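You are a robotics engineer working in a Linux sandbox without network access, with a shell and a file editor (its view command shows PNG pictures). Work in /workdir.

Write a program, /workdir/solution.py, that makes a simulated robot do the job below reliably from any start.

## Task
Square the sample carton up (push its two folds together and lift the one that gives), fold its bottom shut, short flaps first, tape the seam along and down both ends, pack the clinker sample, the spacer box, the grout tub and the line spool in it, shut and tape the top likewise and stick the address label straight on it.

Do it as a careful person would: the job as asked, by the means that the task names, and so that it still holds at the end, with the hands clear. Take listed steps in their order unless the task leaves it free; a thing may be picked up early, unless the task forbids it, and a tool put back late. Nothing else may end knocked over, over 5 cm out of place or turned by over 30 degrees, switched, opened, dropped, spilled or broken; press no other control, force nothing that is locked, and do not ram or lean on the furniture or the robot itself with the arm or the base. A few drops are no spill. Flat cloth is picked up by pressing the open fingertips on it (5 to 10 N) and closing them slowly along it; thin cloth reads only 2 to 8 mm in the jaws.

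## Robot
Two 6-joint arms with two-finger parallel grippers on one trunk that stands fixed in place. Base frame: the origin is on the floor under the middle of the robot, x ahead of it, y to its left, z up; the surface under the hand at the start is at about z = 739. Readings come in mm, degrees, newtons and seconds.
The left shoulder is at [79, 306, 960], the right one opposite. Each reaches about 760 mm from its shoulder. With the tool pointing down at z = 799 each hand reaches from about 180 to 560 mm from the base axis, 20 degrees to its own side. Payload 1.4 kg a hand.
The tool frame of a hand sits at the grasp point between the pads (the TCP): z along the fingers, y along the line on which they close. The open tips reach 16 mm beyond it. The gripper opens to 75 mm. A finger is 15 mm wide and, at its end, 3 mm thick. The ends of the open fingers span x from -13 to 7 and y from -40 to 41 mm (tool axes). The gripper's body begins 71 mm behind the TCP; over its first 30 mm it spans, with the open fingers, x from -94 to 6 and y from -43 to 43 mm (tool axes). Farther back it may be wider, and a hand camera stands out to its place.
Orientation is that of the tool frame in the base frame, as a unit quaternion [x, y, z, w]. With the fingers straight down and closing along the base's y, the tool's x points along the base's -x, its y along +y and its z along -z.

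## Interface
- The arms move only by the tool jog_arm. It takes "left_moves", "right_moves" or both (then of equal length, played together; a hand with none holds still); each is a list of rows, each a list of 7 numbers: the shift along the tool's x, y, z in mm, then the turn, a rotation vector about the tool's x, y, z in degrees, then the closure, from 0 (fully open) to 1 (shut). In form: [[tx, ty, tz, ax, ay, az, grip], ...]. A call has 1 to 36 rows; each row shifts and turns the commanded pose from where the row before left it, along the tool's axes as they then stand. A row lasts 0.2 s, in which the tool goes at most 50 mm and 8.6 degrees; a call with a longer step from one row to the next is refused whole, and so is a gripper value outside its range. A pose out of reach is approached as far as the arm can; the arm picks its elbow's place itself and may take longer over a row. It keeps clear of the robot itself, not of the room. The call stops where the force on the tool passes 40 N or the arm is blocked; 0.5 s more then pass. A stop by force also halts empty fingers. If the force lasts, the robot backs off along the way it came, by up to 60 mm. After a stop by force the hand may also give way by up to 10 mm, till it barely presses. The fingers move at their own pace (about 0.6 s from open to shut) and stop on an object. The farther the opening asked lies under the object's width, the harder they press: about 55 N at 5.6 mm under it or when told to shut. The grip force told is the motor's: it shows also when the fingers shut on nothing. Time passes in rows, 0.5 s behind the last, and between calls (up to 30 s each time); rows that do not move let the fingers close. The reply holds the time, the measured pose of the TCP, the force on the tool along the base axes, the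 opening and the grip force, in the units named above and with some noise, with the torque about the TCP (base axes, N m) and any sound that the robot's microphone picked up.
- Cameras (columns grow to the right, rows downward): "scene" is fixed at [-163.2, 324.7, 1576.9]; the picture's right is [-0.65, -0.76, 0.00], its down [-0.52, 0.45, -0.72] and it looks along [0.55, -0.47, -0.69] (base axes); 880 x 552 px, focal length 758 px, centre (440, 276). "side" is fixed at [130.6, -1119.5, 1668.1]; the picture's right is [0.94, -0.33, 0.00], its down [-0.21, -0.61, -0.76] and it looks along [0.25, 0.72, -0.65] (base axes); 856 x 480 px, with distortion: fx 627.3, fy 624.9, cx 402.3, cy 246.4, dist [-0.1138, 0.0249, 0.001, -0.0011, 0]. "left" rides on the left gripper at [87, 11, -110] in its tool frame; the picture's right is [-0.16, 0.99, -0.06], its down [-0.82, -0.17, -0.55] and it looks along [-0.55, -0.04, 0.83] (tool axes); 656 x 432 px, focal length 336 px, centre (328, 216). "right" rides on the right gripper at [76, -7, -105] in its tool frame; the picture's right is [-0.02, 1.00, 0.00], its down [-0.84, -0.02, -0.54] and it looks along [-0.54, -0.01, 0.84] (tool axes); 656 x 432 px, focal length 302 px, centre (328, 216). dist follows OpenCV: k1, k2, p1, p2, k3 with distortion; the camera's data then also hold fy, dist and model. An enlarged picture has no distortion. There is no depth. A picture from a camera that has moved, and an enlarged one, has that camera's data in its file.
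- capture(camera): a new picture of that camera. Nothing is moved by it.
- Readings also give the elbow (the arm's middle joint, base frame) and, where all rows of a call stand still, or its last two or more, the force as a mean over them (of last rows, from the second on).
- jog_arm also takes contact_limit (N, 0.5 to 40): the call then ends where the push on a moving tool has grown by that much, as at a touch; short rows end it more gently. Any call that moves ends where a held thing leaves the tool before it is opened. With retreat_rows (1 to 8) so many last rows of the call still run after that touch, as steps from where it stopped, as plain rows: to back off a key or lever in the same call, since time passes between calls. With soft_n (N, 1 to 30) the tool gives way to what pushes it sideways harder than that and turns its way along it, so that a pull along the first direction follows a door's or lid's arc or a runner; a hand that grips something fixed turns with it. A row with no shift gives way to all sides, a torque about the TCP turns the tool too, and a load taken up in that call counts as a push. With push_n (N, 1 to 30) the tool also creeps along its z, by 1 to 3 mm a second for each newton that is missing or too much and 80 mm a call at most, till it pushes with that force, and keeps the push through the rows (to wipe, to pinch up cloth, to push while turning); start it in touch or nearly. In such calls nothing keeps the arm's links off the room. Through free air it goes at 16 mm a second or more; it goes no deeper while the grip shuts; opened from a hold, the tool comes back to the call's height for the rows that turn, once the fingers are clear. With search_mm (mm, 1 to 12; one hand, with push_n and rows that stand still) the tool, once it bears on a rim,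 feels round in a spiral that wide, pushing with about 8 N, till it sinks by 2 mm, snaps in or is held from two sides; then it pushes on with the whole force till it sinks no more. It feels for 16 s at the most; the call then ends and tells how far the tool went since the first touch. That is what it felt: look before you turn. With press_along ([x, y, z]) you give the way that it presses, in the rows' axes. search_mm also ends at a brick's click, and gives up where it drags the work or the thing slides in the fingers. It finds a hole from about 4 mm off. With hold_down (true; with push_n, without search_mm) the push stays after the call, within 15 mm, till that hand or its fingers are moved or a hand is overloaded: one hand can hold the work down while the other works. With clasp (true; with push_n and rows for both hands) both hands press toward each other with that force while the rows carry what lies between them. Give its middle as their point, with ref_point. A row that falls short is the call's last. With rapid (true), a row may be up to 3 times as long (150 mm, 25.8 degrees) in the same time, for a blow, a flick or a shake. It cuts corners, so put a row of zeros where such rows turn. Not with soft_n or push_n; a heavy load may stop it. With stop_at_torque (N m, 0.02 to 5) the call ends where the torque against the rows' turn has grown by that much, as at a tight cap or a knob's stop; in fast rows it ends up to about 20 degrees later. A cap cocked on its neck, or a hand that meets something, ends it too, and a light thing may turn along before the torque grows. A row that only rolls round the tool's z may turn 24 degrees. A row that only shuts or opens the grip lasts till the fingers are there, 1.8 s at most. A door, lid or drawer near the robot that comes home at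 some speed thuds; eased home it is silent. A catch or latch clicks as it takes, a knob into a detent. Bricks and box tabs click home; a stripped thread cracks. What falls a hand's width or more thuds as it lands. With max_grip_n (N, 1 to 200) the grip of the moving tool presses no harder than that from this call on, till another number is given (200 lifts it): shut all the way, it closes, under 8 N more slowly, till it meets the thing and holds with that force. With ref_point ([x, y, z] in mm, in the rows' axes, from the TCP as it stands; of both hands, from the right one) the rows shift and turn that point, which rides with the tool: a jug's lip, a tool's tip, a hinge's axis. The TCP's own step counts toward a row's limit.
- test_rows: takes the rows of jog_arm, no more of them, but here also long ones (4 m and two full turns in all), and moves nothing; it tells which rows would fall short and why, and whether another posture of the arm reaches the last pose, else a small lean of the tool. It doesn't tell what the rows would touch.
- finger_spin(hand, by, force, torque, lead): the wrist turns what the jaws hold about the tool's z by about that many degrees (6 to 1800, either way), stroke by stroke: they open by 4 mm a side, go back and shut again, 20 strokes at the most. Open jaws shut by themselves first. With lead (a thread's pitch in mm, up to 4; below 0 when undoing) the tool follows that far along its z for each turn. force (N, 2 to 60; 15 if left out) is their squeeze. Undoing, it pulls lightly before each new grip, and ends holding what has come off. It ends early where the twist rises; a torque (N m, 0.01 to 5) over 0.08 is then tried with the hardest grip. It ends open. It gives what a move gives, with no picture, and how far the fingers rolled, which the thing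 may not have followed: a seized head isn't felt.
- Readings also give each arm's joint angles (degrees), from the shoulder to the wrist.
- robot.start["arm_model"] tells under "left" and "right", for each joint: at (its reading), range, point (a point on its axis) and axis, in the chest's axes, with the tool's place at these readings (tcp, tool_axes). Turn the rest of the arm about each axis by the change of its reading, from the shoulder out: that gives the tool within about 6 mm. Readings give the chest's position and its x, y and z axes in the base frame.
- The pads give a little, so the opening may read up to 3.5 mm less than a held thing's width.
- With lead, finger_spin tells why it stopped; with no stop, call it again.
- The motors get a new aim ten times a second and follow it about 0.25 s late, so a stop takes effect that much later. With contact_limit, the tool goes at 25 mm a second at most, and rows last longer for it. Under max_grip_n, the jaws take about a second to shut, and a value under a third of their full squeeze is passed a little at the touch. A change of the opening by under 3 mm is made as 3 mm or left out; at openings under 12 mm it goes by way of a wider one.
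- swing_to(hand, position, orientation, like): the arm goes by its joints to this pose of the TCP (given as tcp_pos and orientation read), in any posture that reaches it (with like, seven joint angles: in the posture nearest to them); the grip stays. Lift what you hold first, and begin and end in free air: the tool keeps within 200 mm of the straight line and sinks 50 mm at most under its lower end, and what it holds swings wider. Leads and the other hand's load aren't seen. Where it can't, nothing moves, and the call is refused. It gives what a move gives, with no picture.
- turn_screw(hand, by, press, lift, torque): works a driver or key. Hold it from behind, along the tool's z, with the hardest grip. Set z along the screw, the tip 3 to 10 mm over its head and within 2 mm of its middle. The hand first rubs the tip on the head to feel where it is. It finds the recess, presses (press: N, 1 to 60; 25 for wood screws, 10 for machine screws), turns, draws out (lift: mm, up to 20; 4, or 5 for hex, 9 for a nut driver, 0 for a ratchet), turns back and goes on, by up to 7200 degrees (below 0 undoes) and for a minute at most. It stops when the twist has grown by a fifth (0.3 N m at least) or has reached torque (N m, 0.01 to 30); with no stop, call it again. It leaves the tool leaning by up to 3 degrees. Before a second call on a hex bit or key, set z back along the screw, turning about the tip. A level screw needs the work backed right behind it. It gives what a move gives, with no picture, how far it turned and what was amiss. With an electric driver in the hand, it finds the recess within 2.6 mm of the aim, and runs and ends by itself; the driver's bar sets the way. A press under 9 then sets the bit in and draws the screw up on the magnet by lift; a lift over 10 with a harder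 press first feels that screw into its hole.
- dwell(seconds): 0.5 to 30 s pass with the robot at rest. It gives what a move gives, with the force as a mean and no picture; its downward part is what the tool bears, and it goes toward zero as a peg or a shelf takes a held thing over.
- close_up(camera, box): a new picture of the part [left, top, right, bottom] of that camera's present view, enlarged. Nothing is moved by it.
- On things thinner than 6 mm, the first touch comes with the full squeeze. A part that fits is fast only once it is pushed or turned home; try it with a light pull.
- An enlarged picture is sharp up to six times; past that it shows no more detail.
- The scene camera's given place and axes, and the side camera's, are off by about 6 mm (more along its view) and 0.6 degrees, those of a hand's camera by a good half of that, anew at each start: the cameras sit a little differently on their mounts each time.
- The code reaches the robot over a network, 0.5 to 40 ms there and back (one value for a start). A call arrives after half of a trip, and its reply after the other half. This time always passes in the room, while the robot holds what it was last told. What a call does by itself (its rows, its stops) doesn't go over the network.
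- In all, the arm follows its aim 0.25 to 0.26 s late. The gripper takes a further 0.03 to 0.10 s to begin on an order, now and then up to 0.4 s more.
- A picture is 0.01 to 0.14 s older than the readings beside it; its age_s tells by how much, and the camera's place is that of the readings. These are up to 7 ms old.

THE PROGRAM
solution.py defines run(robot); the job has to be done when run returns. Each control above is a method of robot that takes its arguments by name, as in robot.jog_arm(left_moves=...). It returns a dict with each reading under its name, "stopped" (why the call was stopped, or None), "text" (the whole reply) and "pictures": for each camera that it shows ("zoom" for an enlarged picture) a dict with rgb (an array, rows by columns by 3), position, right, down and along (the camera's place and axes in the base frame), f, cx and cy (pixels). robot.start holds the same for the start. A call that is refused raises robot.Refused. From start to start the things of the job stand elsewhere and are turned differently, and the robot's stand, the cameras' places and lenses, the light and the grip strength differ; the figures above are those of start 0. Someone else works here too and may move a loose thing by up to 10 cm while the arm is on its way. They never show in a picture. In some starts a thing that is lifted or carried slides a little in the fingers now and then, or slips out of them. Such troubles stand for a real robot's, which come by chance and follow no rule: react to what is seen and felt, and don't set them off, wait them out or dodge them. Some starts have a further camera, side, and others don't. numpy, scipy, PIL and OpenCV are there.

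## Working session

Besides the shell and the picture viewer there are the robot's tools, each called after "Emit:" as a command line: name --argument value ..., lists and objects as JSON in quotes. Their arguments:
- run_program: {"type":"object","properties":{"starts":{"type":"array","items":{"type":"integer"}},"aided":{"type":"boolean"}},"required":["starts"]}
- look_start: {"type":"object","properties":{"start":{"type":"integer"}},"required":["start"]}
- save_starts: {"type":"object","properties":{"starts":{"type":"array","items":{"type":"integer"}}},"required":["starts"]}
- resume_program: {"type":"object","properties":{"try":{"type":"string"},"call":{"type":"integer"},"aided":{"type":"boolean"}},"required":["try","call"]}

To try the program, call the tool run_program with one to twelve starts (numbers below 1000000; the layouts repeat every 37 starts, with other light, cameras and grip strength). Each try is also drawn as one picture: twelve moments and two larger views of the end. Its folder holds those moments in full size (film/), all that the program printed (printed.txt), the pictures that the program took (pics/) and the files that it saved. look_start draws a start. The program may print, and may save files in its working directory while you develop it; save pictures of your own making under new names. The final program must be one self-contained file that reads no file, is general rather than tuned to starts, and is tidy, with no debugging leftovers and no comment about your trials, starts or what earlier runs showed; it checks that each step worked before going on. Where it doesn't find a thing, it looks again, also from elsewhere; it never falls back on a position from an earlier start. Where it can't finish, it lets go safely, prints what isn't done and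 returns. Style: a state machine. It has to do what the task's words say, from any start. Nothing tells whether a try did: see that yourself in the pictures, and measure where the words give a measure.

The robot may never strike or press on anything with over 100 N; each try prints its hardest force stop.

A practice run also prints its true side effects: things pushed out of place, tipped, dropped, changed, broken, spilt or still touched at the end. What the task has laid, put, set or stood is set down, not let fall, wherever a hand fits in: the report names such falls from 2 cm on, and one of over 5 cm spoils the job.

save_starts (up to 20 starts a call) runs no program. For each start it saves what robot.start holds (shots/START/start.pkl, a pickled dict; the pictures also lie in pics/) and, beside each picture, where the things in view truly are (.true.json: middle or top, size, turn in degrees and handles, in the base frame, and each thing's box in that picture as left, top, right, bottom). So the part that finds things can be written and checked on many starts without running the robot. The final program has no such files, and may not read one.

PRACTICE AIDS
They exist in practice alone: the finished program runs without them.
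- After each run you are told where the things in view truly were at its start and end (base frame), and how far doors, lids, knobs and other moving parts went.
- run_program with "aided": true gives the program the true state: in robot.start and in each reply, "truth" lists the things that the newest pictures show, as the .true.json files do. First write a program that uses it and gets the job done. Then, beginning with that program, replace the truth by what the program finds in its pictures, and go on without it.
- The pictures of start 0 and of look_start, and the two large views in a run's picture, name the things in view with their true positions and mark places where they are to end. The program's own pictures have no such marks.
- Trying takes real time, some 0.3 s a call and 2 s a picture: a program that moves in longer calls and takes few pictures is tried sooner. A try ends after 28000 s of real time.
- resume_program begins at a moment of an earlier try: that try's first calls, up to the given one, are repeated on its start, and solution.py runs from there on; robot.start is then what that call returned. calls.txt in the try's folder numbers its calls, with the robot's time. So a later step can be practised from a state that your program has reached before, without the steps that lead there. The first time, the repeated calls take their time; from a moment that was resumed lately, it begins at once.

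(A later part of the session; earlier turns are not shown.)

```bash
cd /workdir && cat src/g_things.py src/h_poses.py src/j_porter.py
```

```text
# ---------------------------------------------------------------- the things

def placed(x, y, yaw, z=0.0):
    return pose((x, y, z), rot(yaw * Z))


def cuboid(colour, x, y, yaw, length, width, height):
    return [Block(placed(x, y, yaw, height / 2), (length, width, height), colour)]


def drum(colour, core, share, x, y, yaw, diameter, height):
    """A cylinder whose top shows a smaller circle."""
    return [Block(placed(x, y, yaw, height / 2), (diameter, height), colour),
            Block(placed(x, y, yaw, height - 1), (share * diameter, 2), core)]


HANDLE, ROLLER = vec(-128, -28, 0), vec(106, -59, 0)


def tape_gun(x, y, yaw):
    """The gun on its side, by the middle of its roll; x points from the handle toward the head."""
    frame = placed(x, y, yaw, 29)
    return [Block(frame, (108, 48), "orange"), Block(frame, (75, 50), "red"),
            Block(frame @ pose(HANDLE), (120, 19, 30), "red"), Block(frame @ pose(ROLLER), (24, 52), "dark")]


def gun_balls():
    """The gun as balls in its own frame."""
    return np.vstack([[(27 * cos(a), 27 * sin(a), 0, 29) for a in range(0, 360, 45)],
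                      string_of_balls(HANDLE - 48 * X, HANDLE + 48 * X, 14, 5),
                      string_of_balls(ROLLER - 16 * Z, ROLLER + 16 * Z, 12, 3), [(72, -36, 0, 22)]])


def feeder(x, y, yaw):
    """The label feeder, by the middle of its label; x points from the label's free end into the feeder."""
    return [Block(placed(x, y, yaw, 75), (115, 77, 1), "white"),
            Block(placed(x, y, yaw, 37) @ pose(30 * X), (109, 118, 74), "dark")]


def bench_edge(x, y, yaw):
    return [Block(placed(x, y, yaw), (1, 900, 1))]


LEFT, RIGHT, FRONT, BACK = range(4)


class Carton:
    """The carton's shape. Its frame sits in the middle of the tube: z to the end in work, y to the left wall.

    Flaps are listed left, right, front, back; 0 degrees is in line with the wall and 90 is shut.
    """

    def __init__(self, x, y, yaw, lying, sealed, corner=90.0, flaps=(0, 0, 0, 0)):
        self.place, self.lying, self.sealed, self.corner, self.flaps = vec(x, y, yaw), lying, sealed, corner, vec(*flaps)
        self.across = vec(sin(corner), -cos(corner), 0)
        if lying:
            self.frame = placed(x, y, yaw, 4) @ pose(axes=rot(-90 * Y)) @ pose(80 * self.across)
        else:
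            self.frame = placed(x, y, yaw, 54.5 if sealed else 130.5)

    def moved(self, place):
        return Carton(*place, self.lying, self.sealed, self.corner, self.flaps)

    def wall(self, k):
        """The frame in the middle of a wall: x outward, z as the carton's."""
        side = vec(-self.across[1], self.across[0], 0)
        middle, outward = ((110 * Y, side), (-110 * Y, -side), (-80 * self.across, -X), (80 * self.across, X))[k]
        return self.frame @ pose(middle + 2 * outward, axes_zx(Z, outward))

    def flap(self, k, angle, end=1):
        length, hinge = (154, 46.5) if k < 2 else (214, 50.5)
        return Block(self.wall(k) @ pose((-2, 0, end * hinge), rot(-end * angle * Y)) @ pose((2, 0, end * 40)), (4, length, 80))

    def blocks(self):
        """The flaps in work, the walls, and the other flaps unless it stands on them shut."""
        return ([self.flap(k, angle) for k, angle in enumerate(self.flaps)]
                + [Block(self.wall(k), (4, 160, 93) if k < 2 else (4, 220, 101)) for k in range(4)]
                + [self.flap(k, 90 * self.sealed, -1) for k in range(4) if self.lying or not self.sealed])


def flat_carton(x, y, yaw):
    return Carton(x, y, yaw, True, False, 2).blocks()


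Kind = collections.namedtuple("Kind", "shape sizes yaws")
HALF_TURN = range(0, 180, 10)
KINDS = {
    "sample carton": Kind(flat_carton, (), range(-60, 61, 2)),
    "label feeder": Kind(feeder, (), range(-48, 49, 6)),
    "tape gun": Kind(tape_gun, (), range(-120, 121, 3)),
    "spare roll": Kind(functools.partial(drum, "orange", None, 0.74), (103, 49), [0]),
    "crayon pack": Kind(functools.partial(cuboid, "yellow"), (151, 60, 22), HALF_TURN),
    "grout tub": Kind(functools.partial(drum, "blue", "blue", 0.82), (54, 38), [0]),
    "line spool": Kind(functools.partial(drum, None, "orange", 0.8), (52, 37), [0]),
    "spacer box": Kind(functools.partial(cuboid, "green"), (80, 48, 35), HALF_TURN),
    "clinker sample": Kind(functools.partial(cuboid, "brick"), (115, 52, 25), HALF_TURN),
}


# ---------------------------------------------------------------- ways of the hands

TIP = vec(-3, 0, 16)
TOP, END = 54.5, 114.0
LABEL = (-37.0, 0.0)
HELD_LABEL = pose((LABEL[0], 9, TOP + 74), rot(40 * X))


def touching(hand, point, axes, force=(0, 0, 0), spot=TIP):
    """The aim that puts a spot of the hand on a point and exerts a force there."""
    tool = pose(point - axes[:3, :3] @ spot, axes)
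    return hand.pushing(tool, point, np.asarray(force, float)) if any(force) else as_aim(tool)


def on(hand, frame, point, axes, down=0.0, spot=TIP):
    """The same with the point and the axes given in a frame, pressing downward."""
    return touching(hand, apply(frame, point), frame[:3, :3] @ axes, -down * Z, spot)


def on_flap(box, across, y, aside, roll, droop=0, out=0):
    """The tool's pose on the back flap while that is in line with its wall."""
    return box @ pose(80 * across + vec(2, y, 110 + out), rot(droop * Y) @ pointing(-90, aside, roll))


def raising(lying, upright, y, aside, roll, droop, lean):
    """The way of a hand that takes a lying carton by its upper flap, rolls it upright and leaves it.

    The fingers start drooping against the flap and end leaning outward; the flap bends to suit.
    """
    foot = vec(-84, 0, -upright.frame[2, 3])
    path = [on_flap(lying.frame, lying.across, y, aside, roll, droop, 50 - droop / 2)]
    for angle in range(0, 91, 10):
        frame = blend(lying.frame @ about(foot, 90 * Y), upright.frame, min(1, angle / 60)) @ about(foot, (angle - 90) * Y)
        tool = on_flap(frame, lying.across, y, aside, roll, max(0, droop - angle) + min(0, 90 - angle - lean))
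        path.append(shifted(tool, 6 * (0 < angle < 90) * Z))
    return path + [on_flap(upright.frame, upright.across, y, aside, roll, -lean - 8, 52)]


def tipping(hand, box, height, first, last):
    """A hand's legs in rolling the carton over its far edge, leaning first by one angle and at last by another.

    The open hand sits astride a front corner, its outer finger pressing on the end wall.
    """
    def at(angle, force=0, out=0, back=0):
        slide = np.interp(angle, (0, 40, 70, 90), (0, 117 + 0.8 * height, 117 + 0.8 * height, 210))
        point = apply(about((84, 0, -130.5), angle * Y), (-66, hand.way * (END + out), height)) + (-slide, 0.6 * min(angle, 40), 0)
        lean = rot(-max(first - angle, last) * Y)
        axes = lean @ pointing(-90 * hand.way, 27, -90 * hand.way)
        return touching(hand, apply(box, point + back * lean[:, 2]), box[:3, :3] @ axes,
                        force * (0.1 * Z - hand.way * box[:3, 1]), TIP + 37.5 * hand.way * np.sign(axes[1, 1]) * Y)

    return {"reach": [at(0, 0, 25, 30), at(0, 0, 12)], "clasp": [at(0), at(0, 6)],
            "roll": [at(angle, 6) for angle in range(10, 91, 10)], "leave": [at(90), at(90, 0, 15), at(90, 0, 25, 45)]}


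def pinching(hand, box, way, angle, y, aside, up=0, force=(0, 0, 0)):
    """The aim at which a hand, leaning aside, has a long flap (way: 1 back, -1 front) from above."""
    flap = box @ pose((80 * way, 0, 50.5), rot(-angle * way * Y))
    return touching(hand, apply(flap, (2 * way, y, 54 + up)), flap[:3, :3] @ pointing(-90, aside), force)


def towing(hand, start, goal, drag, *grip):
    """The legs of drawing the carton by a long flap from one frame to another."""
    def at(box, *more):
        return pinching(hand, box, *grip, *more)

    way = (at(goal).tool - at(start).tool)[:3, 3]
    return {"reach": [at(start, 46), at(start)],
            "draw": [*(at(blend(start, goal, share), 0, drag * way / max(norm(way), 8)) for share in (0.5, 1)), at(goal)],
            "leave": [at(goal, 46)]}


def spreading(hand, box, y, aside):
    """The legs of bending a long flap outward: the back one for the left hand, the front one for the right."""
    def at(angle, up=0, force=0):
        return pinching(hand, box, hand.way, angle, y, aside, up, hand.way * force * box[:3, 0])

    return {"reach": [at(0, 46), at(0)], "press": [at(-10, 0, 1.5), at(-22, 0, 2.5)], "ease": [at(-8)], "leave": [at(-8, 46)]}


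UNPINCHING = ((67, 46, 14), (74, 28, 22), (82, 10, 30), (90, 0, 34))  # the flap's angle, the hand's tilt, the jaws' width


def short_fold(hand, box, way, start, pitch):
    """The legs of folding a short flap (way: 1 left, -1 right): pinched at first, then pressed by the outer finger."""
    def at(angle, tilt, width=34, down=0, reach=60):
        point = apply(pose((0, 112 * way, 46.5), rot(angle * way * X)), (-25, 2 * way * (width > 0), reach))
        return on(hand, box, point, rot(tilt * way * X) @ pointing(0, pitch), down, TIP + way * width / 2 * Y)

    return {"reach": [at(start, start, 0, reach=110), at(start, start, 0)],
            "fold": [at(angle, angle, 0, 3) for angle in np.linspace(start, 60, 5)[1:]],
            "open": [at(*stage, 5) for stage in UNPINCHING],
            "press": [at(100, 0, down=6), at(113, 0, down=6)],
            "leave": [at(90, 0), at(66, 0), at(30, 0, reach=115)]}


def long_fold(hand, box, way, start, pitch):
    """The legs of folding a long flap (way: 1 back, -1 front), pinched at its left corner.

    The hand leaves still pressing down, so that the lower finger's rough side stays off the flap.
    """
    def at(angle, down=0, out=0, width=4):
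        axes = pointing(-90, pitch)
        return on(hand, box @ pose((80 * way, 0, 50.5), rot(-angle * way * Y)), vec(way * width / 2, 76, 53) - out * axes[:, 2], axes, down)

    angles = np.linspace(start, 76, 8)
    return {"reach": [at(start, 0, 62), at(start)], "begin": [at(angle, 4) for angle in angles[:4]],
            "fold": [at(angle, 5) for angle in angles[4:]], "open": [at(76, 5, 0, 24)],
            "leave": [at(77, 4, 18, 24), at(77, 0, 40, 24), at(72, 0, 56, 24)]}


def ironing(hand, box, lean):
    """The legs of keeping both short flaps down with the fingers' slanted backs."""
    def at(y, height, down=0):
        axes = rot(-max(lean, lean - 11 + 0.16 * height - 0.17 * y) * Y) @ pointing(90, 33, 180)
        return on(hand, box, (-8, y, 50.5 + height), axes, down, vec(-53, 0, -22))

    return {"reach": [at(-50, 115), at(0, 25), at(0, -5, 5)], "leave": [at(0, 20), at(-50, 60), at(-90, 110)]}


def keeping(hand, box, lean):
    """The legs of keeping the long flaps down at their right ends: first the back one, then both with a finger on each."""
    def at(x, height, down=0):
        axes = rot(-(lean + 0.3 * max(0, height - 20)) * Y) @ pointing(90, 15, 180)
        return on(hand, box, (x, -76, TOP + height), axes, down, TIP - 10 * X)

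    x = max(24, 15 + lean)
    return {"reach": [at(x, 45), at(x, 20 - x / 4), at(x, 20 - x / 4, 5)], "back": [at(x, 0, 12)], "lift": [at(x, 6), at(x, 42)],
            "spread": [at(0, 42)], "both": [at(0, 20), at(0, 18, 6)], "shut": [at(0, 4, 18)]}


def forking(hand, box, pitch):
    """The legs of holding both long flaps shut from the left."""
    def at(y, height, down=0):
        return on(hand, box, (0, y, TOP + height), pointing(-90, pitch + (y - 60) / 4), down, TIP + 10 * X)

    return {"reach": [at(130, 45), at(60, 25)], "press": [at(60, 0, down) for down in (3, 11, 19)],
            "leave": [at(60, 0), at(66, 15), at(130, 45)]}


def pressing(hand, box, spot, axes, force):
    """The legs of pressing the shut fingers on a spot of the carton's top."""
    def at(height, down=0):
        return on(hand, box, (*spot, TOP + height), axes, down, TIP - np.clip(100 * axes[2], (-10, -3, 0), (10, 3, 0)))

    return {"reach": [at(30), at(8)], "press": [at(0, down) for down in np.linspace(0, force, 4)], "leave": [at(0), at(30)]}


def taping(hand, box, grip, drag=0.4):
    """The legs of rolling the gun up the right wall, along the seam and down the left wall, and of tipping its blade in."""
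    def at(y, z, facing, lean, force=0, off=0, pull=drag):
        normal, ahead = vec(0, sin(facing), cos(facing)), vec(0, cos(facing), -sin(facing))
        gun = box @ pose(vec(0, y, z) + (12 + off) * normal, rot(-lean * X) @ axes_zx(-X, -Z)) @ pose(-ROLLER)
        return hand.pushing(gun @ shifted(grip, -29 * Z), apply(gun, ROLLER), box[:3, :3] @ (pull * (force > 0) * ahead - force * normal))

    return {"reach": [at(-END, 25, -90, -28, off=40), at(-END, 0, -90, -30, off=12)],
            "stick": [at(-END, 0, -90, -30), at(-END, 0, -90, -30, 5.5, pull=0)],
            "begin": [at(-END, 30, -90, -30, 5), *(at(-END, TOP, facing, 6 + 0.4 * facing, 2) for facing in (-90, -60, -30, 0)),
                      at(-100, TOP, 0, 6, 6), at(-20, TOP, 0, 0, 6)],
            "along": [at(60, TOP, 0, 40, 6), at(100, TOP, 0, 59, 5)],
            "edge": [at(END + 11, TOP, 0, 59, 1.5)],
            "end": [at(END, 45, 90, 59, 1), at(END, 40, 90, 59, 5), at(END, 2, 90, 57, 5)],
            "cut": [at(END, z, 90, lean, 3.5, max(0, 42 - lean) / 2)
                    for z, lean in ((-6, 48), (-12, 41), (-16, 37), (-8, 35), (-2, 32), (4, 29), (12, 27))],
            "leave": [at(END, -2, 90, 40, off=24), at(END, 110, 90, 30, off=24), at(-60, TOP, 0, 0, off=50)]}


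def peeling(hand, place, pitch, twist):
    """The legs of taking the label by its free end and peeling it off the feeder; twist turns the tool against the label."""
    def at(x, z):
        return on(hand, placed(*place, 75), (x, 0, z), pointing(0, pitch) @ twist)

    return {"reach": [at(-88, 22), at(-70, 8), at(-44, 0)], "peel": [at(-42, 15), at(-35, 40), at(-20, 70), at(-10, 100), at(-10, 140)]}


def laying(hand, box, pitch, twist):
    """The legs of laying the label beside the seam, far end first, and of drawing the fingers out from under it."""
    def at(y, height):
        return on(hand, box, (LABEL[0], y, TOP + height), pointing(-90, pitch) @ twist)

    return {"reach": [at(44, 100)], "lay": [at(44 - height ** 2 / 220, height) for height in (55, 40, 25, 12, 5)],
            "open": [at(44, 9)], "leave": [at(100, 9), at(150, 45)]}


# ---------------------------------------------------------------- carrying things

Handling = collections.namedtuple("Handling", "width squeeze weight centre balls grips turns leans")
Transfer = collections.namedtuple("Transfer", "name hand grip take put goal site margin")
Site = collections.namedtuple("Site", "places floor descent play enough", defaults=(0.0, (70 * Z, 20 * Z), 10.0, 14.0))
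Site.__doc__ = """Where a thing may be set down: places (x, y, yaw), their height, the way down, the jaws' play, the room asked."""
LOADS = {"clinker sample": (30, 2.5), "grout tub": (12, 0.8), "line spool": (15, 0.5), "spacer box": (10, 0.5)}  # squeeze, weight
REST = {"left": pose((260, 400, 210), pointing(20)), "right": pose((210, -490, 210), pointing(-50))}
WORKING_GRIP = pose((-86, HANDLE[1], 28), pointing(0, 10, 180))


def outline(blocks, spacing=14):
    """Small balls along the edges of blocks."""
    points = np.vstack([apply(block.frame, edge_marks(block, spacing)[0] * block.half) for block in blocks])
    return np.column_stack([points, np.ones(len(points))])


def handling(name, place):
    """How a thing is held; its centre, its balls and the grips (tool poses) are given from under its middle."""
    if name == GUN:
        grips = [WORKING_GRIP, *(pose((x, HANDLE[1], 28), pointing(0, tilt)) for x, tilt in ((-92, 30), (-86, 45), (-106, 15)))]
        return Handling(21, 200, 4.5, vec(-14, -10, 29), carried(pose(29 * Z), gun_balls()), grips, (0,), range(-25, 26, 5))
    width, height = place[-2:]
    tilts = (*sorted(range(-35, 36, 5), key=abs), 45, 55)
    grips = [pose((0, 0, max(height - 7, 22) + abs(tilt) / 9), pointing(0, tilt)) for tilt in tilts]
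    return Handling(width, *LOADS[name], height / 2 * Z, outline(KINDS[name].shape(0, 0, 0, *place[3:])[:1]), grips,
                    range(0, 360, 15 if len(place) == 5 else 180), range(-10, 11, 5))


class Porter:
    """Takes loose things up and sets them down."""

    def __init__(self, rig, scene):
        self.rig, self.scene, self.under_way = rig, scene, None

    def stance(self, hand, name, grip, site):
        """The best tool pose for holding a thing by a grip at one of a site's places, that place, and its margin."""
        how, blocks = handling(name, self.scene.places[name]), self.rig.obstacles("backdrop", name)

        def tools():
            for lean, place, turn in itertools.product(sorted(how.leans, key=abs), site.places, how.turns):
                yield placed(*place[:2], place[2] + turn, site.floor) @ about(grip[:3, 3], lean * X) @ grip, place, lean

        def score(option):
            tool, _, lean = option
            margin = hand.margin([tool, *(shifted(tool, up) for up in site.descent)], blocks, how.width + site.play)
            return min(margin, site.enough + 4) - abs(lean) * site.enough / 70

        (tool, place, _), margin = best_of(tools(), score, site.enough)
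        return tool, place, margin

    def pick_up(self, hand, name, grip, place):
        return self.stance(hand, name, grip, Site([place], play=10.0))

    def plan(self, name, hands, site, grips=None):
        """The best way for one of the hands to bring a thing to a site."""
        place = self.scene.places[name]

        def transfers():
            for hand, grip in itertools.product(hands, grips or handling(name, place).grips):
                take, _, first = self.pick_up(hand, name, grip, place)
                put, goal, second = self.stance(hand, name, grip, site) if first > -3 else (None, None, first)
                yield Transfer(name, hand, grip, take, put, goal, site, min(first, second))

        return best_of(transfers(), lambda transfer: transfer.margin, site.enough)[0]

    def approach(self, name, planner):
        """Bring a hand over a thing, look again, and plan anew for as long as the thing turns out to lie elsewhere."""
        for _ in range(4):
            transfer, before = planner(), self.scene.places[name]
            if transfer.margin < -3:
                raise Trouble(f"no hand can get at the {name}")
            hand = transfer.hand
            hand.travel(shifted(transfer.take, 70 * Z), 75)
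            hand.settle()
            if self.scene.locate(name, hand) < 6:
                now = self.scene.places[name]
                turn = wrap(now[2] - before[2], 180) if len(KINDS[name].yaws) > 1 else 0
                take = placed(*now[:2], turn) @ inverse(placed(*before[:2], 0)) @ transfer.take
                if gap(hand.tool, take)[0] > 80:
                    hand.travel(shifted(take, 70 * Z))
                return transfer._replace(take=take)
        raise Trouble(f"the {name} does not stay in its place")

    def take(self, transfer):
        """Lift a thing and return the transfer as it then stands: leaning fingers may hold it level, by two opposite edges."""
        name, hand, grip, tool = transfer[:4]
        how, slant = handling(name, self.scene.places[name]), abs(tool[2, 1])
        hand.jaws = opening = min(75, how.width + 18 + 30 * slant)
        hand.move(shifted(tool, 45 * Z), step=8)
        hand.settle()
        hand.move(tool, step=10)
        hand.settle()
        hand.grip(0, how.squeeze, hold=3)
        if not -7 < hand.width - how.width < 7 + 20 * slant:
            hand.grip(opening)
            hand.move(shifted(tool, 70 * Z), step=15)
            raise Trouble(f"the {hand.side} hand did not get the {name}")
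        if hand.width - how.width > 5:
            grip = inverse(placed(*self.scene.places[name][:3])) @ tool
            put, goal, _ = self.stance(hand, name, grip, transfer.site)
            transfer = transfer._replace(grip=grip, put=put, goal=goal)
        del self.rig.things[name]
        self.under_way = transfer
        self.hold(name, hand, grip)
        hand.move(shifted(tool, 70 * Z), step=12)
        return transfer

    def hold(self, name, hand, grip):
        how = handling(name, self.scene.places[name])
        hand.carry(carried(inverse(grip), how.balls), how.weight, apply(inverse(grip), how.centre))

    def true_grip(self, transfer):
        """The grip as the cameras show it, for a thing may slide in the fingers."""
        name, hand, grip = transfer[:3]
        blocks, tool = KINDS[name].shape(0, 0, 0, *self.scene.places[name][3:]), hand.tool

        def slid(*slip):
            return grip @ pose(slip[:3], rot(slip[3:]))

        hand.carry()
        views = self.scene.glance((tool @ inverse(grip))[:3, 3], 200)
        slip, quality = fit(lambda *slip: [block.moved(tool @ inverse(slid(*slip))) for block in blocks],
                            np.zeros(6), (6, 1, 4, 0.5, 4, 0.5), views, self.rig.obstacles("bench", "backdrop"))
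        seen_slip(self, name, slip, quality, views, [block.moved(tool @ inverse(slid(*slip))) for block in blocks], hand, grip)
        grip = slid(*slip) if quality > 0.3 else grip
        self.hold(name, hand, grip)
        return grip

    def put(self, transfer):
        name, hand, site = transfer.name, transfer.hand, transfer.site
        load = carried(transfer.put, hand.load)
        tool = shifted(transfer.put, (site.floor - 1 - (load[:, 2] - load[:, 3]).min()) * Z)
        way = [shifted(tool, up) for up in site.descent]
        hand.travel(way[0], step=25)
        for stop in way[1:]:
            hand.move(stop, step=15)
            hand.settle()
        hand.move(tool, step=6, hold=1)
        if hand.tool[2, 3] > tool[2, 3] + 16:
            raise Trouble(f"something is in the way of the {name}")
        hand.carry()
        hand.move(tool, step=5)
        hand.grip(hand.width + 11, hold=2)
        self.scene.note(name, (*transfer.goal[:3], *self.scene.places[name][3:]), site.floor)
        self.under_way = None
        hand.move(*way[::-1], step=15)

    def break_off(self):
        """Put a thing that is under way back where it lay, or look for it if it has slipped out."""
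        transfer = self.under_way
        name, hand, place = transfer.name, transfer.hand, self.scene.places[transfer.name]
        if hand.width > handling(name, place).width - 8:
            self.put(transfer._replace(put=transfer.take, goal=place, site=Site([place])))
            return
        self.under_way = None
        hand.carry()
        below = hand.tool @ inverse(transfer.grip)
        self.scene.note(name, (*below[:2, 3], heading(below[:, 0]), *place[3:]))
        self.scene.locate(name, hand)

    def bring(self, name, hands, site):
        def planner():
            transfer = self.plan(name, hands, site)
            transfer.hand.other.travel(REST[transfer.hand.other.side])
            return transfer

        transfer = self.take(self.approach(name, planner))
        self.put(transfer)
        return transfer.hand

    def free_places(self, name, places, keep_out):
        """Those of the places (x, y, yaw) where a thing lies on the bench, clear of other things and of some balls."""
        sizes, others = self.scene.places[name][3:], self.rig.obstacles("bench", "backdrop", name)
        balls, on_bench = handling(name, self.scene.places[name]).balls, inverse(self.scene.edge)
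        known = carried(on_bench, outline(self.rig.obstacles("bench", "backdrop")))[:, 1]
        for room, place in itertools.product((20, 9), places):
            there = carried(placed(*place), balls)
            inward, along = carried(on_bench, there).T[:2]
            if 10 < inward.min() and inward.max() < 350 and known.min() < along.min() and along.max() < known.max() + 10:
                if block_clearance(there, others) > room and block_clearance(keep_out, KINDS[name].shape(*place, *sizes)) > 10:
                    yield place
```

```bash
cd /workdir && sed -n 1,330p src/k_job.py
```

```text
# ---------------------------------------------------------------- the job

WORK_PLACES = ((470, -225, 33), (485, -200, 35), (445, -250, 30))
HAND_OVER = vec(340, 20)
SLOTS = {"grout tub": (-12, -74), "line spool": (40, 72), "clinker sample": (-26, 22), "spacer box": (38, -8)}
STEPS = ("find the things", "square the carton up", "shut and tape the bottom", *(f"pack the {name}" for name in SLOTS),
         "shut and tape the top", "stick the label on", "put the tape gun back")


def swept(frame, xs, ys):
    """Balls that cover a rectangle on the bench."""
    x, y = (np.linspace(low + 20, high - 20, int(high - low) // 30) for low, high in (xs, ys))
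    return carried(frame, np.array([(*point, 20, 20) for point in itertools.product(x, y)]))


def work_space(place):
    """The part of the bench that the carton and the hands need at a work place."""
    return np.vstack([swept(placed(*place), (-115, 120), (-150, 150)), swept(placed(*place), (-85, 0), (-230, -150)),
                      swept(placed(*place), (-40, 40), (140, 200))])


class Job:
    """The state machine: each state is a method that does and checks one step and returns the next state."""

    def __init__(self, robot):
        self.rig = Rig(robot)
        self.left, self.right = self.rig.hands
        self.scene = Scene(self.rig)
        self.porter = Porter(self.rig, self.scene)
        self.work_place = self.gun_home = self.squaring = self.fork = self.twist = None
        self.to_do, self.rivals, self.pushes = list(STEPS), [], itertools.cycle(PUSHES)
        self.history, self.flaps_apart = [], False

    def run(self):
        state = self.survey
        while self.to_do and self.count(self.recover) < 7 and self.count(state) < 30:
            self.history.append((self.to_do[0], state))
            try:
                state = state()
            except Trouble as trouble:
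                print(f"Trouble in trying to {self.to_do[0]}: {trouble}")
                state = self.recover
        for move in (self.let_go, *(functools.partial(hand.travel, REST[hand.side]) for hand in self.rig.hands)):
            with contextlib.suppress(Trouble):
                move()
        print("Not done: " + "; ".join(self.to_do) if self.to_do else "The carton is packed, taped and labelled.")

    def count(self, state, recent=0):
        """How often a state has been entered for the present step, at all or among some recent states."""
        return self.history[-recent:].count((self.to_do[0], state))

    def step_done(self):
        del self.to_do[0]
        return self.decide

    def decide(self):
        """Choose the state that suits the carton and the next step."""
        carton, step = self.scene.carton, self.to_do[0]
        if step == "square the carton up":
            return self.clear if carton.corner < 72 else self.step_done()
        if carton.lying:
            return self.stand
        if step.startswith(("shut", "pack")) and self.astray():
            return self.realign
        if step.startswith("pack") and not carton.sealed:
            return self.tip_over
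        if carton.flaps[:2].min() < 10 and not self.flaps_apart:
            return self.spread
        if step == "shut and tape the bottom":
            return self.ready_gun
        if step == "stick the label on":
            return self.stick_label if len(self.left.load) else self.peel_label
        return {"shut and tape the top": self.fold_short, "put the tape gun back": self.tidy}.get(step, self.pack)

    def recover(self):
        """Free the hands and see how things stand."""
        self.let_go()
        if self.to_do[0] == "find the things":
            return self.survey
        carton = self.inspect(shift=14, turn=6, corner=8 * (not self.scene.carton.sealed), flaps=3, rivals=self.rivals)
        self.rivals = []
        if carton.corner < 8:
            self.scene.note(CARTON, carton.place)
            self.find_flat_carton()
        if self.to_do[0].startswith("shut") and not carton.lying:
            self.scene.read_flaps()
        return self.decide

    # ---- shared moves

    def let_go(self):
        for hand in self.rig.hands[::-1]:
            hand.back_off()
        if self.porter.under_way:
            self.porter.break_off()

    def astray(self):
        """Whether the carton is too far off the work place, and has a flap to draw it by."""
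        carton = self.scene.carton
        miss = carton.place - self.work_place
        return carton.flaps[2:].min() < 45 and max(norm(miss[:2]) / 9, abs(miss[2]) / 2) > 1 + 0.3 * self.count(self.realign, 8)

    def watch(self, hand):
        """Stand by, looking at the carton."""
        post = self.scene.viewpoint(hand, self.scene.carton.frame[:3, 3], *((420, 50) if hand is self.right else (540, 0)))
        hand.travel(post, None if len(hand.load) else 75)

    def inspect(self, **doubts):
        for hand in self.rig.hands:
            self.watch(hand)
        self.right.move(self.right.aim)
        return self.follow(**doubts)

    def follow(self, **doubts):
        if not self.scene.track(**doubts):
            raise Trouble("the carton is not as expected")
        return self.scene.carton

    def find_flat_carton(self):
        for hand in self.rig.hands:
            self.watch(hand)
        return self.scene.locate(CARTON, self.right)

    def park(self, name, keep_out, suits=None):
        """Bring an item to the free place nearest to where both hands reach, of those that suit."""
        spots = sorted(itertools.product(range(240, 600, 15), range(-160, 440, 15)), key=lambda spot: norm(spot - HAND_OVER))
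        places = ((*spot, yaw) for spot in spots for yaw in KINDS[name].yaws[::3])
        goals = list(itertools.islice(filter(suits, self.porter.free_places(name, places, keep_out)), 0, 24, 3))
        if not goals:
            raise Trouble(f"there is no room to set the {name} aside")
        hand = self.porter.bring(name, self.rig.hands, Site(goals))
        self.scene.locate(name, hand)
        hand.travel(REST[hand.side])

    def shift_gun(self, places):
        goals = list(itertools.islice(places, 30))
        if not goals:
            raise Trouble("there is no room for the tape gun")
        self.scene.locate(GUN, self.porter.bring(GUN, [self.right], Site(goals)))

    # ---- states

    def survey(self):
        views = self.scene.survey()
        for name in KINDS:
            self.scene.find(name, views)
        for name in (CARTON, GUN, FEEDER, *LOADS):
            if name not in self.rig.things:
                self.scene.locate(name, self.right if name in (CARTON, GUN) else self.left)
        self.scene.review((CARTON, GUN, *LOADS))
        self.gun_home = self.scene.places[GUN]

        def merit(place):
            space = work_space(place)
            footing = apply(inverse(self.scene.edge) @ placed(*place), (-84, END, 0))[0]
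            crowd = sum(block_clearance(space, self.rig.things[name]) < 0 for name in (*LOADS, GUN))
            return min(footing + 10, block_clearance(space, self.rig.things[FEEDER]), 20) - 3 * crowd

        self.work_place = max(WORK_PLACES, key=merit)
        return self.step_done()

    def in_the_way(self, space):
        return [name for name in (*LOADS, GUN) if name in self.rig.things and block_clearance(space, self.rig.things[name]) < 5]

    def plan_squaring(self):
        """The plan for the nearest place at which the carton can be opened with the fewest things set aside."""
        here, going = self.scene.carton.place, self.in_the_way(work_space(self.work_place))
        loose = [block for name in (*LOADS, GUN) if name not in going for block in self.rig.things[name]]
        places = sorted(itertools.product(range(425, 540, 20), range(-320, -40, 20), (here[2], *range(-20, 31, 10))),
                        key=lambda place: norm((place - here) * (1, 1, 2)))
        places, draws = [place for place in places if norm((place - here) * (1, 1, 2)) > 14], self.count(self.draw)

        def plans():
            for place in [here] * int(here[0] > 405) + places:
                footing = apply(inverse(self.scene.edge) @ placed(*place), [(-50, 110, 0), (-50, -270, 0)])[:, 0].min()
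                plan = Squaring(self.rig, place, loose) if footing > (0 if place is here else 12) else None
                if plan and (plan.margin > max(2 - 2 * draws, -3) if place is here else plan.margin > 2 and plan.allows_drawing(here)):
                    yield plan

        return choose(itertools.islice(plans(), 15), lambda plan: -len(set(self.in_the_way(plan.space)) - set(going)),
                      "square the carton up", enough=-draws)

    def clear(self):
        """Set aside what lies where the hands or the carton have to go."""
        self.squaring = self.plan_squaring()
        keep_out = np.vstack([work_space(self.work_place), self.squaring.space])
        crowd = sorted(self.in_the_way(keep_out), key=lambda name: -self.scene.places[name][1])
        if not crowd:
            return self.square if self.squaring.place is self.scene.carton.place else self.draw
        if crowd[0] == GUN:
            shifts = itertools.product(range(-150, 61, 15), range(-150, 1, 15), range(-30, 31, 15))
            self.shift_gun(self.porter.free_places(GUN, self.scene.places[GUN] + sorted(shifts, key=norm), keep_out))
        else:
            self.park(crowd[0], keep_out)
        return self.clear

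    def arrive(self, legs):
        """Bring hands (hand: legs) over the flat carton; tell whether it and the things round it still lie as they did."""
        for hand, way in legs.items():
            hand.travel(way["reach"][0], 0)
        moved = self.scene.carton.corner < 8 and self.scene.review((CARTON, GUN, *LOADS))
        if moved:
            self.find_flat_carton()
        return not moved

    def draw(self):
        """Draw the flat carton to the place where it is to be opened."""
        goal, legs = self.squaring.place, self.squaring.drawing(self.scene.carton.place)
        if not legs or self.scene.carton.corner > 20:
            raise Trouble("there is no room to draw the carton")
        if not self.arrive(legs):
            return self.clear
        for hand, way in legs.items():
            hand.move(*way["reach"][1:], step=10)
        self.rig.move({hand: way["draw"] for hand, way in legs.items()}, step=9, hold=2)
        probe(self, 'drawn ' + ''.join(I((h.tool - h.aim.tool)[:3, 3]) for h in legs))
        self.rig.move({hand: way["leave"] for hand, way in legs.items()}, step=10)
        self.scene.note(CARTON, goal)
        self.find_flat_carton()
        print('  goal', I(goal))
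        return self.clear

    def square(self):
        """Push the two folds together, lift the one that gives and lead it so far over that it springs back square."""
        plan, start, offsets = self.squaring, self.scene.carton.corner, []
        if not self.arrive({hand: plan.legs(hand) for hand in self.rig.hands}):
            return self.clear
        for hand in self.rig.hands:
            _, near, on_bench = plan.legs(hand)["reach"]
            hand.move(near, step=15)
            hand.settle()
            hand.move(on_bench.tool, on_bench, step=5, hold=2)
            offsets.append((hand.tool - on_bench.tool)[2, 3] * Z)
        higher, harder = next(self.pushes) if start < 8 else (0, 0.6)
        near, stop = plan.legs(self.left, offsets[0])["aim"]
        self.left.move(near, step=5)
        self.left.settle()
        self.left.move(stop, hold=1)
        offsets = vec(*offsets) + (self.left.tool - stop.tool)[:3, 3] @ plan.folds[:3, 0] * X + [0 * Z, higher * Z]
        left, right = (plan.legs(hand, offset, harder, start) for hand, offset in zip(self.rig.hands, offsets))
        self.rivals = [plan.carton(corner) for corner in range(2, 93, 15)]
        self.right.move(*right["aim"], step=5)
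        height = right["creep"][-1].tool[2, 3]
        for tolerance in np.linspace(0.7, 1.5, 8):
            right = plan.legs(self.right, offsets[1], harder, start)
            self.right.move(*right["creep"], step=5, hold=1)
            error = self.right.tool[2, 3] - height
            print('  creep %.1f' % error)
            if abs(error) < tolerance:
                break
            offsets[1] -= 0.7 * error * Z
        for stop, push in zip(left["open"], right["open"]):
            self.rig.move({self.left: [stop], self.right: [push]}, step=6)
            excess = norm(apply(self.left.tool - self.right.tool, TIP)) - norm(apply(stop.tool - push.tool, TIP))
            seen_push(self, excess)
            if excess < -30:
                raise Trouble("a fingertip slid off its fold")
        probe(self, 'span %.1f' % excess)
        if excess > 5:
            self.rig.move({self.left: left["undo"], self.right: right["undo"]}, step=8)
            raise Trouble("neither fold gave")
        self.rig.move({self.left: left["rise"], self.right: right["rise"]}, step=9)
        self.scene.note_carton(plan.carton(90))
        self.left.move(*left["leave"], step=10)
        self.left.travel(REST["left"])
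        self.right.move(*right["over"], step=9, hold=20)
        probe(self, 'over')
        self.right.move(*right["leave"], step=9)
        if self.inspect(shift=10, turn=3, corner=8).corner < 72:
            raise Trouble("the carton did not open")
        self.rivals = []
        return self.step_done()

    def stand(self):
        """Pinch the upper flap of the lying carton and roll the carton upright at the work place."""
        carton, space = self.scene.carton, work_space(self.work_place)
        self.scene.review(LOADS)
        for name in set(self.in_the_way(space)) - {GUN}:
            self.park(name, space)
        upright = Carton(*self.work_place, False, carton.sealed, carton.corner)
        self.rivals = [carton, upright]
        options = {self.right: ((20, 30, 40, 50), (0, 8, 16, 24), (0, 20, -20, 35, -35), (0, 40, -30), (0, 180)),
                   self.left: ((20, 30, 40), (0,), (45, 55), (55,), (0,))}
        ways = ((hand, raising(carton, upright, y, aside, roll, droop, lean))
                for hand in options for droop, lean, aside, y, roll in itertools.product(*options[hand]))

        def score(way):
            hand, path = way
            margin = hand.margin(path[:2], self.rig.obstacles("backdrop"), 75)
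            return margin if margin < -3 else min(margin, hand.margin(path[2:], self.rig.obstacles("backdrop", CARTON), 50))

        hand, path = choose(ways, score, "stand the carton up", enough=10)
        hand.other.travel(REST[hand.other.side])
        hand.travel(path[0], 75)
        hand.move(path[1], step=10)
        hand.settle()
        hand.grip(0, 10, hold=5)
        probe(self, 'light')
        hand.move(*path[2:5], step=10)
        self.pinch(hand)
        hand.move(*path[5:-1], step=15, hold=2)
        hand.grip(50, hold=2)
        self.scene.note_carton(upright)
        hand.move(path[-1], step=12)
        self.flaps_apart = False
        self.inspect(shift=12, turn=5, corner=0 if carton.sealed else 10, flaps=4)
        self.rivals = []
        return self.decide

    def realign(self):
        """Draw the upright carton back to the work place by one of its long flaps."""
        carton = self.scene.carton
        goal, blocks = carton.moved(self.work_place), self.rig.obstacles("backdrop", CARTON)
        drag = 0.5 * sum(weight for name, (_, weight) in LOADS.items() if f"pack the {name}" not in self.to_do)
        grips = ((self.right, 0, 0), (self.right, 0, 20), (self.right, -20, 35), (self.left, 20, 60), (self.right, -80, 55))
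        ways = ((hand, towing(hand, carton.frame, goal.frame, drag, way, carton.flaps[k], *grip))
                for hand, *grip in grips for way, k in ((-1, FRONT), (1, BACK)) if carton.flaps[k] < 45)

        def score(way):
            hand, legs = way
            return min(hand.margin(whole(legs), blocks, 50), hand.margin(legs["reach"], carton.blocks()[:2], 50))

        hand, legs = choose(ways, score, "draw the carton to its place", 10)
        self.watch(hand.other)
        hand.reach(legs["reach"], 50)
        self.pinch(hand)
        hand.move(*legs["draw"], step=9, turn=4, hold=2)
        hand.grip(40, hold=2)
```

```bash
cd /workdir && sed -n 330,620p src/k_job.py
```

```text
        hand.grip(40, hold=2)
        hand.leave(legs["leave"])
        self.scene.note_carton(goal)
        self.inspect(shift=10, turn=4, corner=0 if carton.sealed else 4, flaps=4)
        return self.decide

    def pinch(self, *hands):
        for hand in hands:
            hand.jaws = 0
        self.rig.move({hand: [hand.aim] for hand in hands}, hold=3, max_grip_n=200.0)
        if not all(1.2 < hand.width < 6 for hand in hands):
            raise Trouble("the fingers did not get the flap")

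    def bend(self, targets):
        self.left.move(*targets, step=8, turn=5, hold=2)
        if not 1.2 < self.left.width < 8 or gap(self.left.tool, self.left.aim.tool)[0] > 20:
            raise Trouble("the flap does not follow the left hand")

    def unpinch(self, legs):
        self.left.jaws = 24
        self.left.move(*legs["open"], hold=2)
        self.left.leave(legs["leave"], 10)

    def gun_room(self, place):
        """How well the gun can be taken up for work from a place; a hand that has to lean far counts against it."""
        tool, _, room = self.porter.pick_up(self.right, GUN, WORKING_GRIP, place)
        return room - 20 * (abs(tool[2, 1]) > 0.2)

    def ready_gun(self):
        """Turn the gun on the bench, if need be, so that the hand can take it the right way round."""
        here = self.scene.places[GUN]
        if self.gun_room(here) > 8:
            return self.fold_short
        shifts = itertools.product(range(-150, 61, 30), range(-150, 91, 30), range(0, 131, 10))
        places = self.porter.free_places(GUN, here + sorted(shifts, key=norm), work_space(self.work_place))
        self.shift_gun(place for place in places if self.gun_room(place) > 14 and self.gun_room(place - 6 * Z) > 14)
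        return self.ready_gun

    def spread(self):
        """Bend the long flaps apart, so that they stay clear of the short ones and of what is packed."""
        left, right = self.rig.hands
        box = self.scene.carton.frame
        front = right.choose((spreading(right, box, -10, aside) for aside in (10, 20, 30)), "spread the flaps", 40)
        back = left.choose((spreading(left, box, *grip) for grip in ((20, 60), (10, 64), (10, 68))), "spread the flaps", 40)
        left.reach(back["reach"], 40)
        right.reach(front["reach"], 40)
        self.pinch(left, right)
        self.rig.move({left: back["press"], right: front["press"]}, step=6, turn=4, hold=10)
        probe(self, 'apart')
        self.rig.move({left: back["ease"], right: front["ease"]}, step=8, hold=1)
        left.jaws = right.jaws = 30
        self.rig.move({left: back["ease"], right: front["ease"]}, hold=2)
        self.rig.move({left: back["leave"], right: front["leave"]}, step=12)
        self.scene.expect({FRONT: -8, BACK: -8})
        self.watch(right)
        self.inspect(shift=8, turn=3, corner=0 if self.scene.carton.sealed else 4, flaps=4)
        self.flaps_apart = True
        return self.decide

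    def fold_short(self):
        """Fold a short flap that still stands, so far down that it stays low."""
        hand, carton = self.right, self.scene.carton
        if carton.flaps[:2].min() > 58:
            return self.hold_shut if carton.flaps.min() > 72 else self.fold_long
        k = int(carton.flaps[1] <= 58)
        legs = hand.choose((short_fold(hand, carton.frame, 1 - 2 * k, carton.flaps[k], pitch) for pitch in (15, 20, 10, 30, 40)),
                           "fold a short flap", 40)
        self.watch(self.left)
        hand.reach(legs["reach"], 50)
        self.pinch(hand)
        hand.move(*legs["fold"], step=8, turn=5)
        for (*_, hand.jaws), aim in zip(UNPINCHING, legs["open"]):
            hand.move(aim, step=12, turn=7)
        hand.move(*legs["press"], step=8, hold=10)
        probe(self, 'pressed')
        hand.move(*legs["leave"], step=12)
        self.scene.expect({k: 70})
        if self.inspect(shift=10, turn=4, corner=4, flaps=3, unknown=[k]).flaps[k] < 10:
            self.flaps_apart = False
        return self.decide

    def fold_long(self):
        """Fold the long flaps with the left hand while the right one keeps down what is shut."""
        left, right = self.rig.hands
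        carton = self.scene.carton
        back, front = (left.choose((long_fold(left, carton.frame, way, carton.flaps[k], pitch) for pitch in (72, 78, 84, 90)),
                                   "fold a long flap", 40) for way, k in ((1, BACK), (-1, FRONT)))
        iron = right.choose((ironing(right, carton.frame, lean) for lean in (14, 20, 26, 32)), "keep the short flaps down")
        keep = right.choose((keeping(right, carton.frame, lean) for lean in (0, 4, 8, 12, 16, 24)), "keep the long flaps down", 45)
        left.reach(back["reach"], 40)
        self.pinch(left)
        right.travel(iron["reach"][0], 0)
        if carton.flaps[2:].max() < 22:
            right.move(*iron["reach"][1:], step=12, hold=2)
            probe(self, 'iron')
            self.bend(back["begin"])
            right.move(*iron["leave"], step=20)
        self.bend(back["fold"])
        right.move(*keep["reach"], step=12)
        probe(self, 'back')
        self.unpinch(back)
        right.move(*keep["back"], step=8)
        self.scene.expect({LEFT: 90, RIGHT: 90, BACK: 90})
        left.reach(front["reach"], 40)
        self.pinch(left)
        self.bend(front["begin"])
        self.bend(front["fold"])
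        probe(self, 'front')
        right.move(*keep["lift"], step=10)
        right.jaws = 45
        right.move(*keep["spread"], step=8, hold=1)
        right.settle()
        right.move(*keep["both"], step=8, hold=1)
        probe(self, 'both')
        self.unpinch(front)
        probe(self, 'out')
        right.move(*keep["shut"], step=8, hold=1)
        probe(self, 'shut')
        self.scene.expect({FRONT: 90})
        return self.hold_shut

    def hold_shut(self):
        """Take both long flaps over with the left hand, so that the right one is free for the gun."""
        left, right = self.rig.hands
        box = self.follow(shift=10, corner=2).frame
        self.fork = left.choose((forking(left, box, pitch) for pitch in (45, 52, 60)), "hold the long flaps", 49, [right.aim])
        left.reach(self.fork["reach"], 49)
        for aim in self.fork["press"]:
            left.move(aim, step=10)
        right.leave([right.aim.tool, shifted(right.aim.tool, 15 * Z)])
        self.watch(right)
        if self.follow(unknown=(FRONT, BACK)).flaps.min() < 72:
            raise Trouble("the long flaps are not shut")
        self.scene.expect({FRONT: 90, BACK: 90})
        return self.tape

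    def tape(self):
        """Tape the seam from the right wall to the left one; halfway the left hand makes room and holds a corner."""
        left, right = self.rig.hands
        gun = self.porter.approach(GUN, lambda: self.porter.plan(GUN, [right], Site([self.scene.places[GUN]]), [WORKING_GRIP]))
        gun = self.porter.take(gun)
        right.travel(taping(right, self.scene.carton.frame, gun.grip)["reach"][0], step=25)
        right.settle()
        box, grip = self.follow().frame, self.porter.true_grip(gun)
        legs = taping(right, box, grip)
        holds = (pressing(left, box, spot, pointing(yaw, pitch, roll), 16)
                 for spot, pitch, yaw, roll in itertools.product(((64, 88), (70, 98)), (68, 75), (-122, -129), (-70, -50)))
        hold = left.choose(holds, "hold the carton for taping", 0, [aim for leg in list(legs)[3:] for aim in legs[leg]])
        right.move(legs["reach"][-1], step=15)
        right.settle()
        right.move(*legs["stick"], step=8, hold=5)
        probe(self, 'stick')
        if "rip" not in right.move(*legs["begin"], step=6, turn=4):
            raise Trouble("the tape did not take")
        left.leave(self.fork["leave"])
        left.reach(hold["reach"], 0)
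        for aim in hold["press"]:
            left.move(aim, step=10)
        right.move(*legs["along"], step=7, turn=4)
        self.tape_end(box, grip)
        right.move(*legs["leave"], step=15)
        left.leave(hold["leave"])
        left.travel(REST["left"])
        self.porter.put(gun)
        self.inspect()
        if not all(self.scene.tape_shows()):
            raise Trouble("the tape does not lie along the seam and down both ends")
        return self.step_done()

    def tape_end(self, box, grip):
        """Roll over the left edge and down the wall, pulling harder where the gun stays behind, and cut the tape."""
        hand, roller, drag = self.right, apply(inverse(grip), ROLLER + 29 * Z), 0.4
        for leg, way in (("edge", box[:3, 1]), ("end", -Z)):
            hand.move(*taping(hand, box, grip, drag)[leg], step=5, turn=4, hold=1)
            for _ in range(3):
                distance, force = hand.lag(roller, way)
                probe(self, '%s lag %.0f' % (leg, distance))
                if distance < 4:
                    break
                drag = min(drag + force, 8)
                hand.move(taping(hand, box, grip, drag)[leg][-1], step=7, turn=4, hold=1)
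        for aim in taping(hand, box, grip, drag)["cut"]:
            heard = hand.move(aim, step=8, turn=3, hold=1)
            probe(self, 'cut')
            if "snap" in heard:
                break

    def tip_over(self):
        """Clasp the carton by its end walls and roll it onto its back."""
        carton, legs = self.scene.carton, {}
        leans = sorted(itertools.product((35, 50, 65, 80), (0, 10, 20, 30, 42)), key=lambda lean: lean[1] - lean[0])
        for hand in self.rig.hands[::-1]:
            legs[hand] = hand.choose((tipping(hand, carton.frame, 34, *lean) for lean in leans), "tip the carton over", 75)
            hand.reach(legs[hand]["reach"], 75)
        lying = Carton(*apply(carton.frame, (6, 22, 0))[:2], carton.place[2], True, True, carton.corner)
        self.rivals = [carton, lying]
        for leg in ("clasp", "roll", "leave"):
            self.rig.move({hand: way[leg] for hand, way in legs.items()}, step=9, turn=6, hold=2)
            probe(self, leg)
        self.scene.note_carton(lying)
        self.inspect(shift=12, turn=5, flaps=3)
        return self.stand

    def pack(self):
        """Put the next item into its place in the carton, by way of the middle of the bench if it is out of reach."""
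        name, carton = self.to_do[0].removeprefix("pack the "), self.scene.carton
        slot = carton.frame[:3, :2] @ SLOTS[name]
        site = Site([carton.place + slot + 90 * Z], 8.0, (200 * Z - slot / 3, 120 * Z, 48 * Z), -10.0, 6.0)
        hands = self.rig.hands[::-1]
        (hand, grip), room = best_of(itertools.product(hands, handling(name, self.scene.places[name]).grips),
                                     lambda hold: self.porter.stance(hold[0], name, hold[1], site)[2], site.enough)
        if self.porter.plan(name, hands, site).margin < min(room, 3) - 2:
            self.park(name, work_space(carton.place), lambda place: self.porter.pick_up(hand, name, grip, place)[2] > 8)
        self.porter.bring(name, hands, site)
        self.scene.track()
        return self.step_done()

    def peel_label(self):
        """Peel the label off the feeder, held so that it can be laid along the seam."""
        left, box = self.left, self.scene.carton.frame
        self.scene.look(left, vec(*self.scene.places[FEEDER][:2], 75), 280)
        self.scene.locate(FEEDER, left)
        twists = [rot(roll * Z) @ rot(aside * Y) for aside in (0, -20, 20, -40, 40) for roll in (-90, 90)]
        ways = ((peeling(left, self.scene.places[FEEDER], pitch, twist), twist) for twist in twists for pitch in (72, 80, 64, 56))

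        def score(way):
            return min(left.margin(whole(way[0]), self.rig.obstacles("backdrop", FEEDER), 26),
                       left.margin(whole(laying(left, box, 64, way[1])), self.rig.obstacles("backdrop", CARTON), 0))

        legs, self.twist = choose(ways, score, "take the label", 10)
        left.reach(legs["reach"], 26)
        left.grip(0, hold=3)
        left.carry(string_of_balls(30 * Z, 110 * Z, 35, 3))
        left.move(*legs["peel"], step=6)
        return self.stick_label

    def stick_label(self):
        """Lay the label beside the seam, hold it down while the left hand draws out, and dab it on."""
        left, right = self.rig.hands
        box = self.scene.carton.frame
        left.travel(laying(left, box, 64, self.twist)["reach"][0], step=20)
        left.carry()
        left.settle()
        self.scene.views = self.scene.glance(box[:3, 3], 260)
        held = self.scene.label_place(box @ HELD_LABEL, (5, 5, 5, 5, 2, 4))
        spot = box @ placed(*LABEL, -held[2]) @ pose(-held[0] * X)
        lay = left.choose((laying(left, spot, pitch, self.twist) for pitch in (64, 58, 70)), "lay the label")
        left.move(*lay["reach"], *lay["lay"], step=6)
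        left.settle()
        probe(self, 'laid', True)
        axes = choose((pointing(yaw, pitch, roll) for pitch in (20, 35) for yaw in (50, 0, 90) for roll in (50, 0, -50)),
                      lambda axes: right.margin(whole(pressing(right, box, LABEL, axes, 0)), self.rig.obstacles("backdrop", CARTON), 0),
                      "press the label")
        press = pressing(right, box, (LABEL[0], -20), axes, 12)
        right.reach(press["reach"], 0)
        right.move(*press["press"], step=8)
        left.jaws = 15
        left.move(*lay["open"], hold=3)
        left.leave(lay["leave"], 7)
        self.watch(left)
        right.move(*press["leave"], step=12)
        for y in range(-50, 51, 20):
            right.move(*whole(pressing(right, box, (LABEL[0], y), axes, 6)), step=14)
        box = self.inspect().frame
        if not self.scene.label_shows():
            raise Trouble("the label is not on the carton")
        skew = self.scene.label_place(box @ pose((*LABEL, TOP + 1)), (8, 8, 0, 0, 0, 4))[2]
        if abs(skew) > 8:
            print(f"The label lies {abs(skew):.0f} degrees askew.")
        return self.step_done()

    def tidy(self):
        """Put the gun back where it lay."""
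        miss = self.scene.places[GUN] - self.gun_home
        if norm(miss[:2]) < 25 and abs(wrap(miss[2])) < 12:
            return self.step_done()
        shifts = itertools.product(range(-20, 21, 10), range(-20, 21, 10), (0, -8, 8))
        self.shift_gun(iter(self.gun_home + sorted(shifts, key=norm)))
        return self.tidy
```

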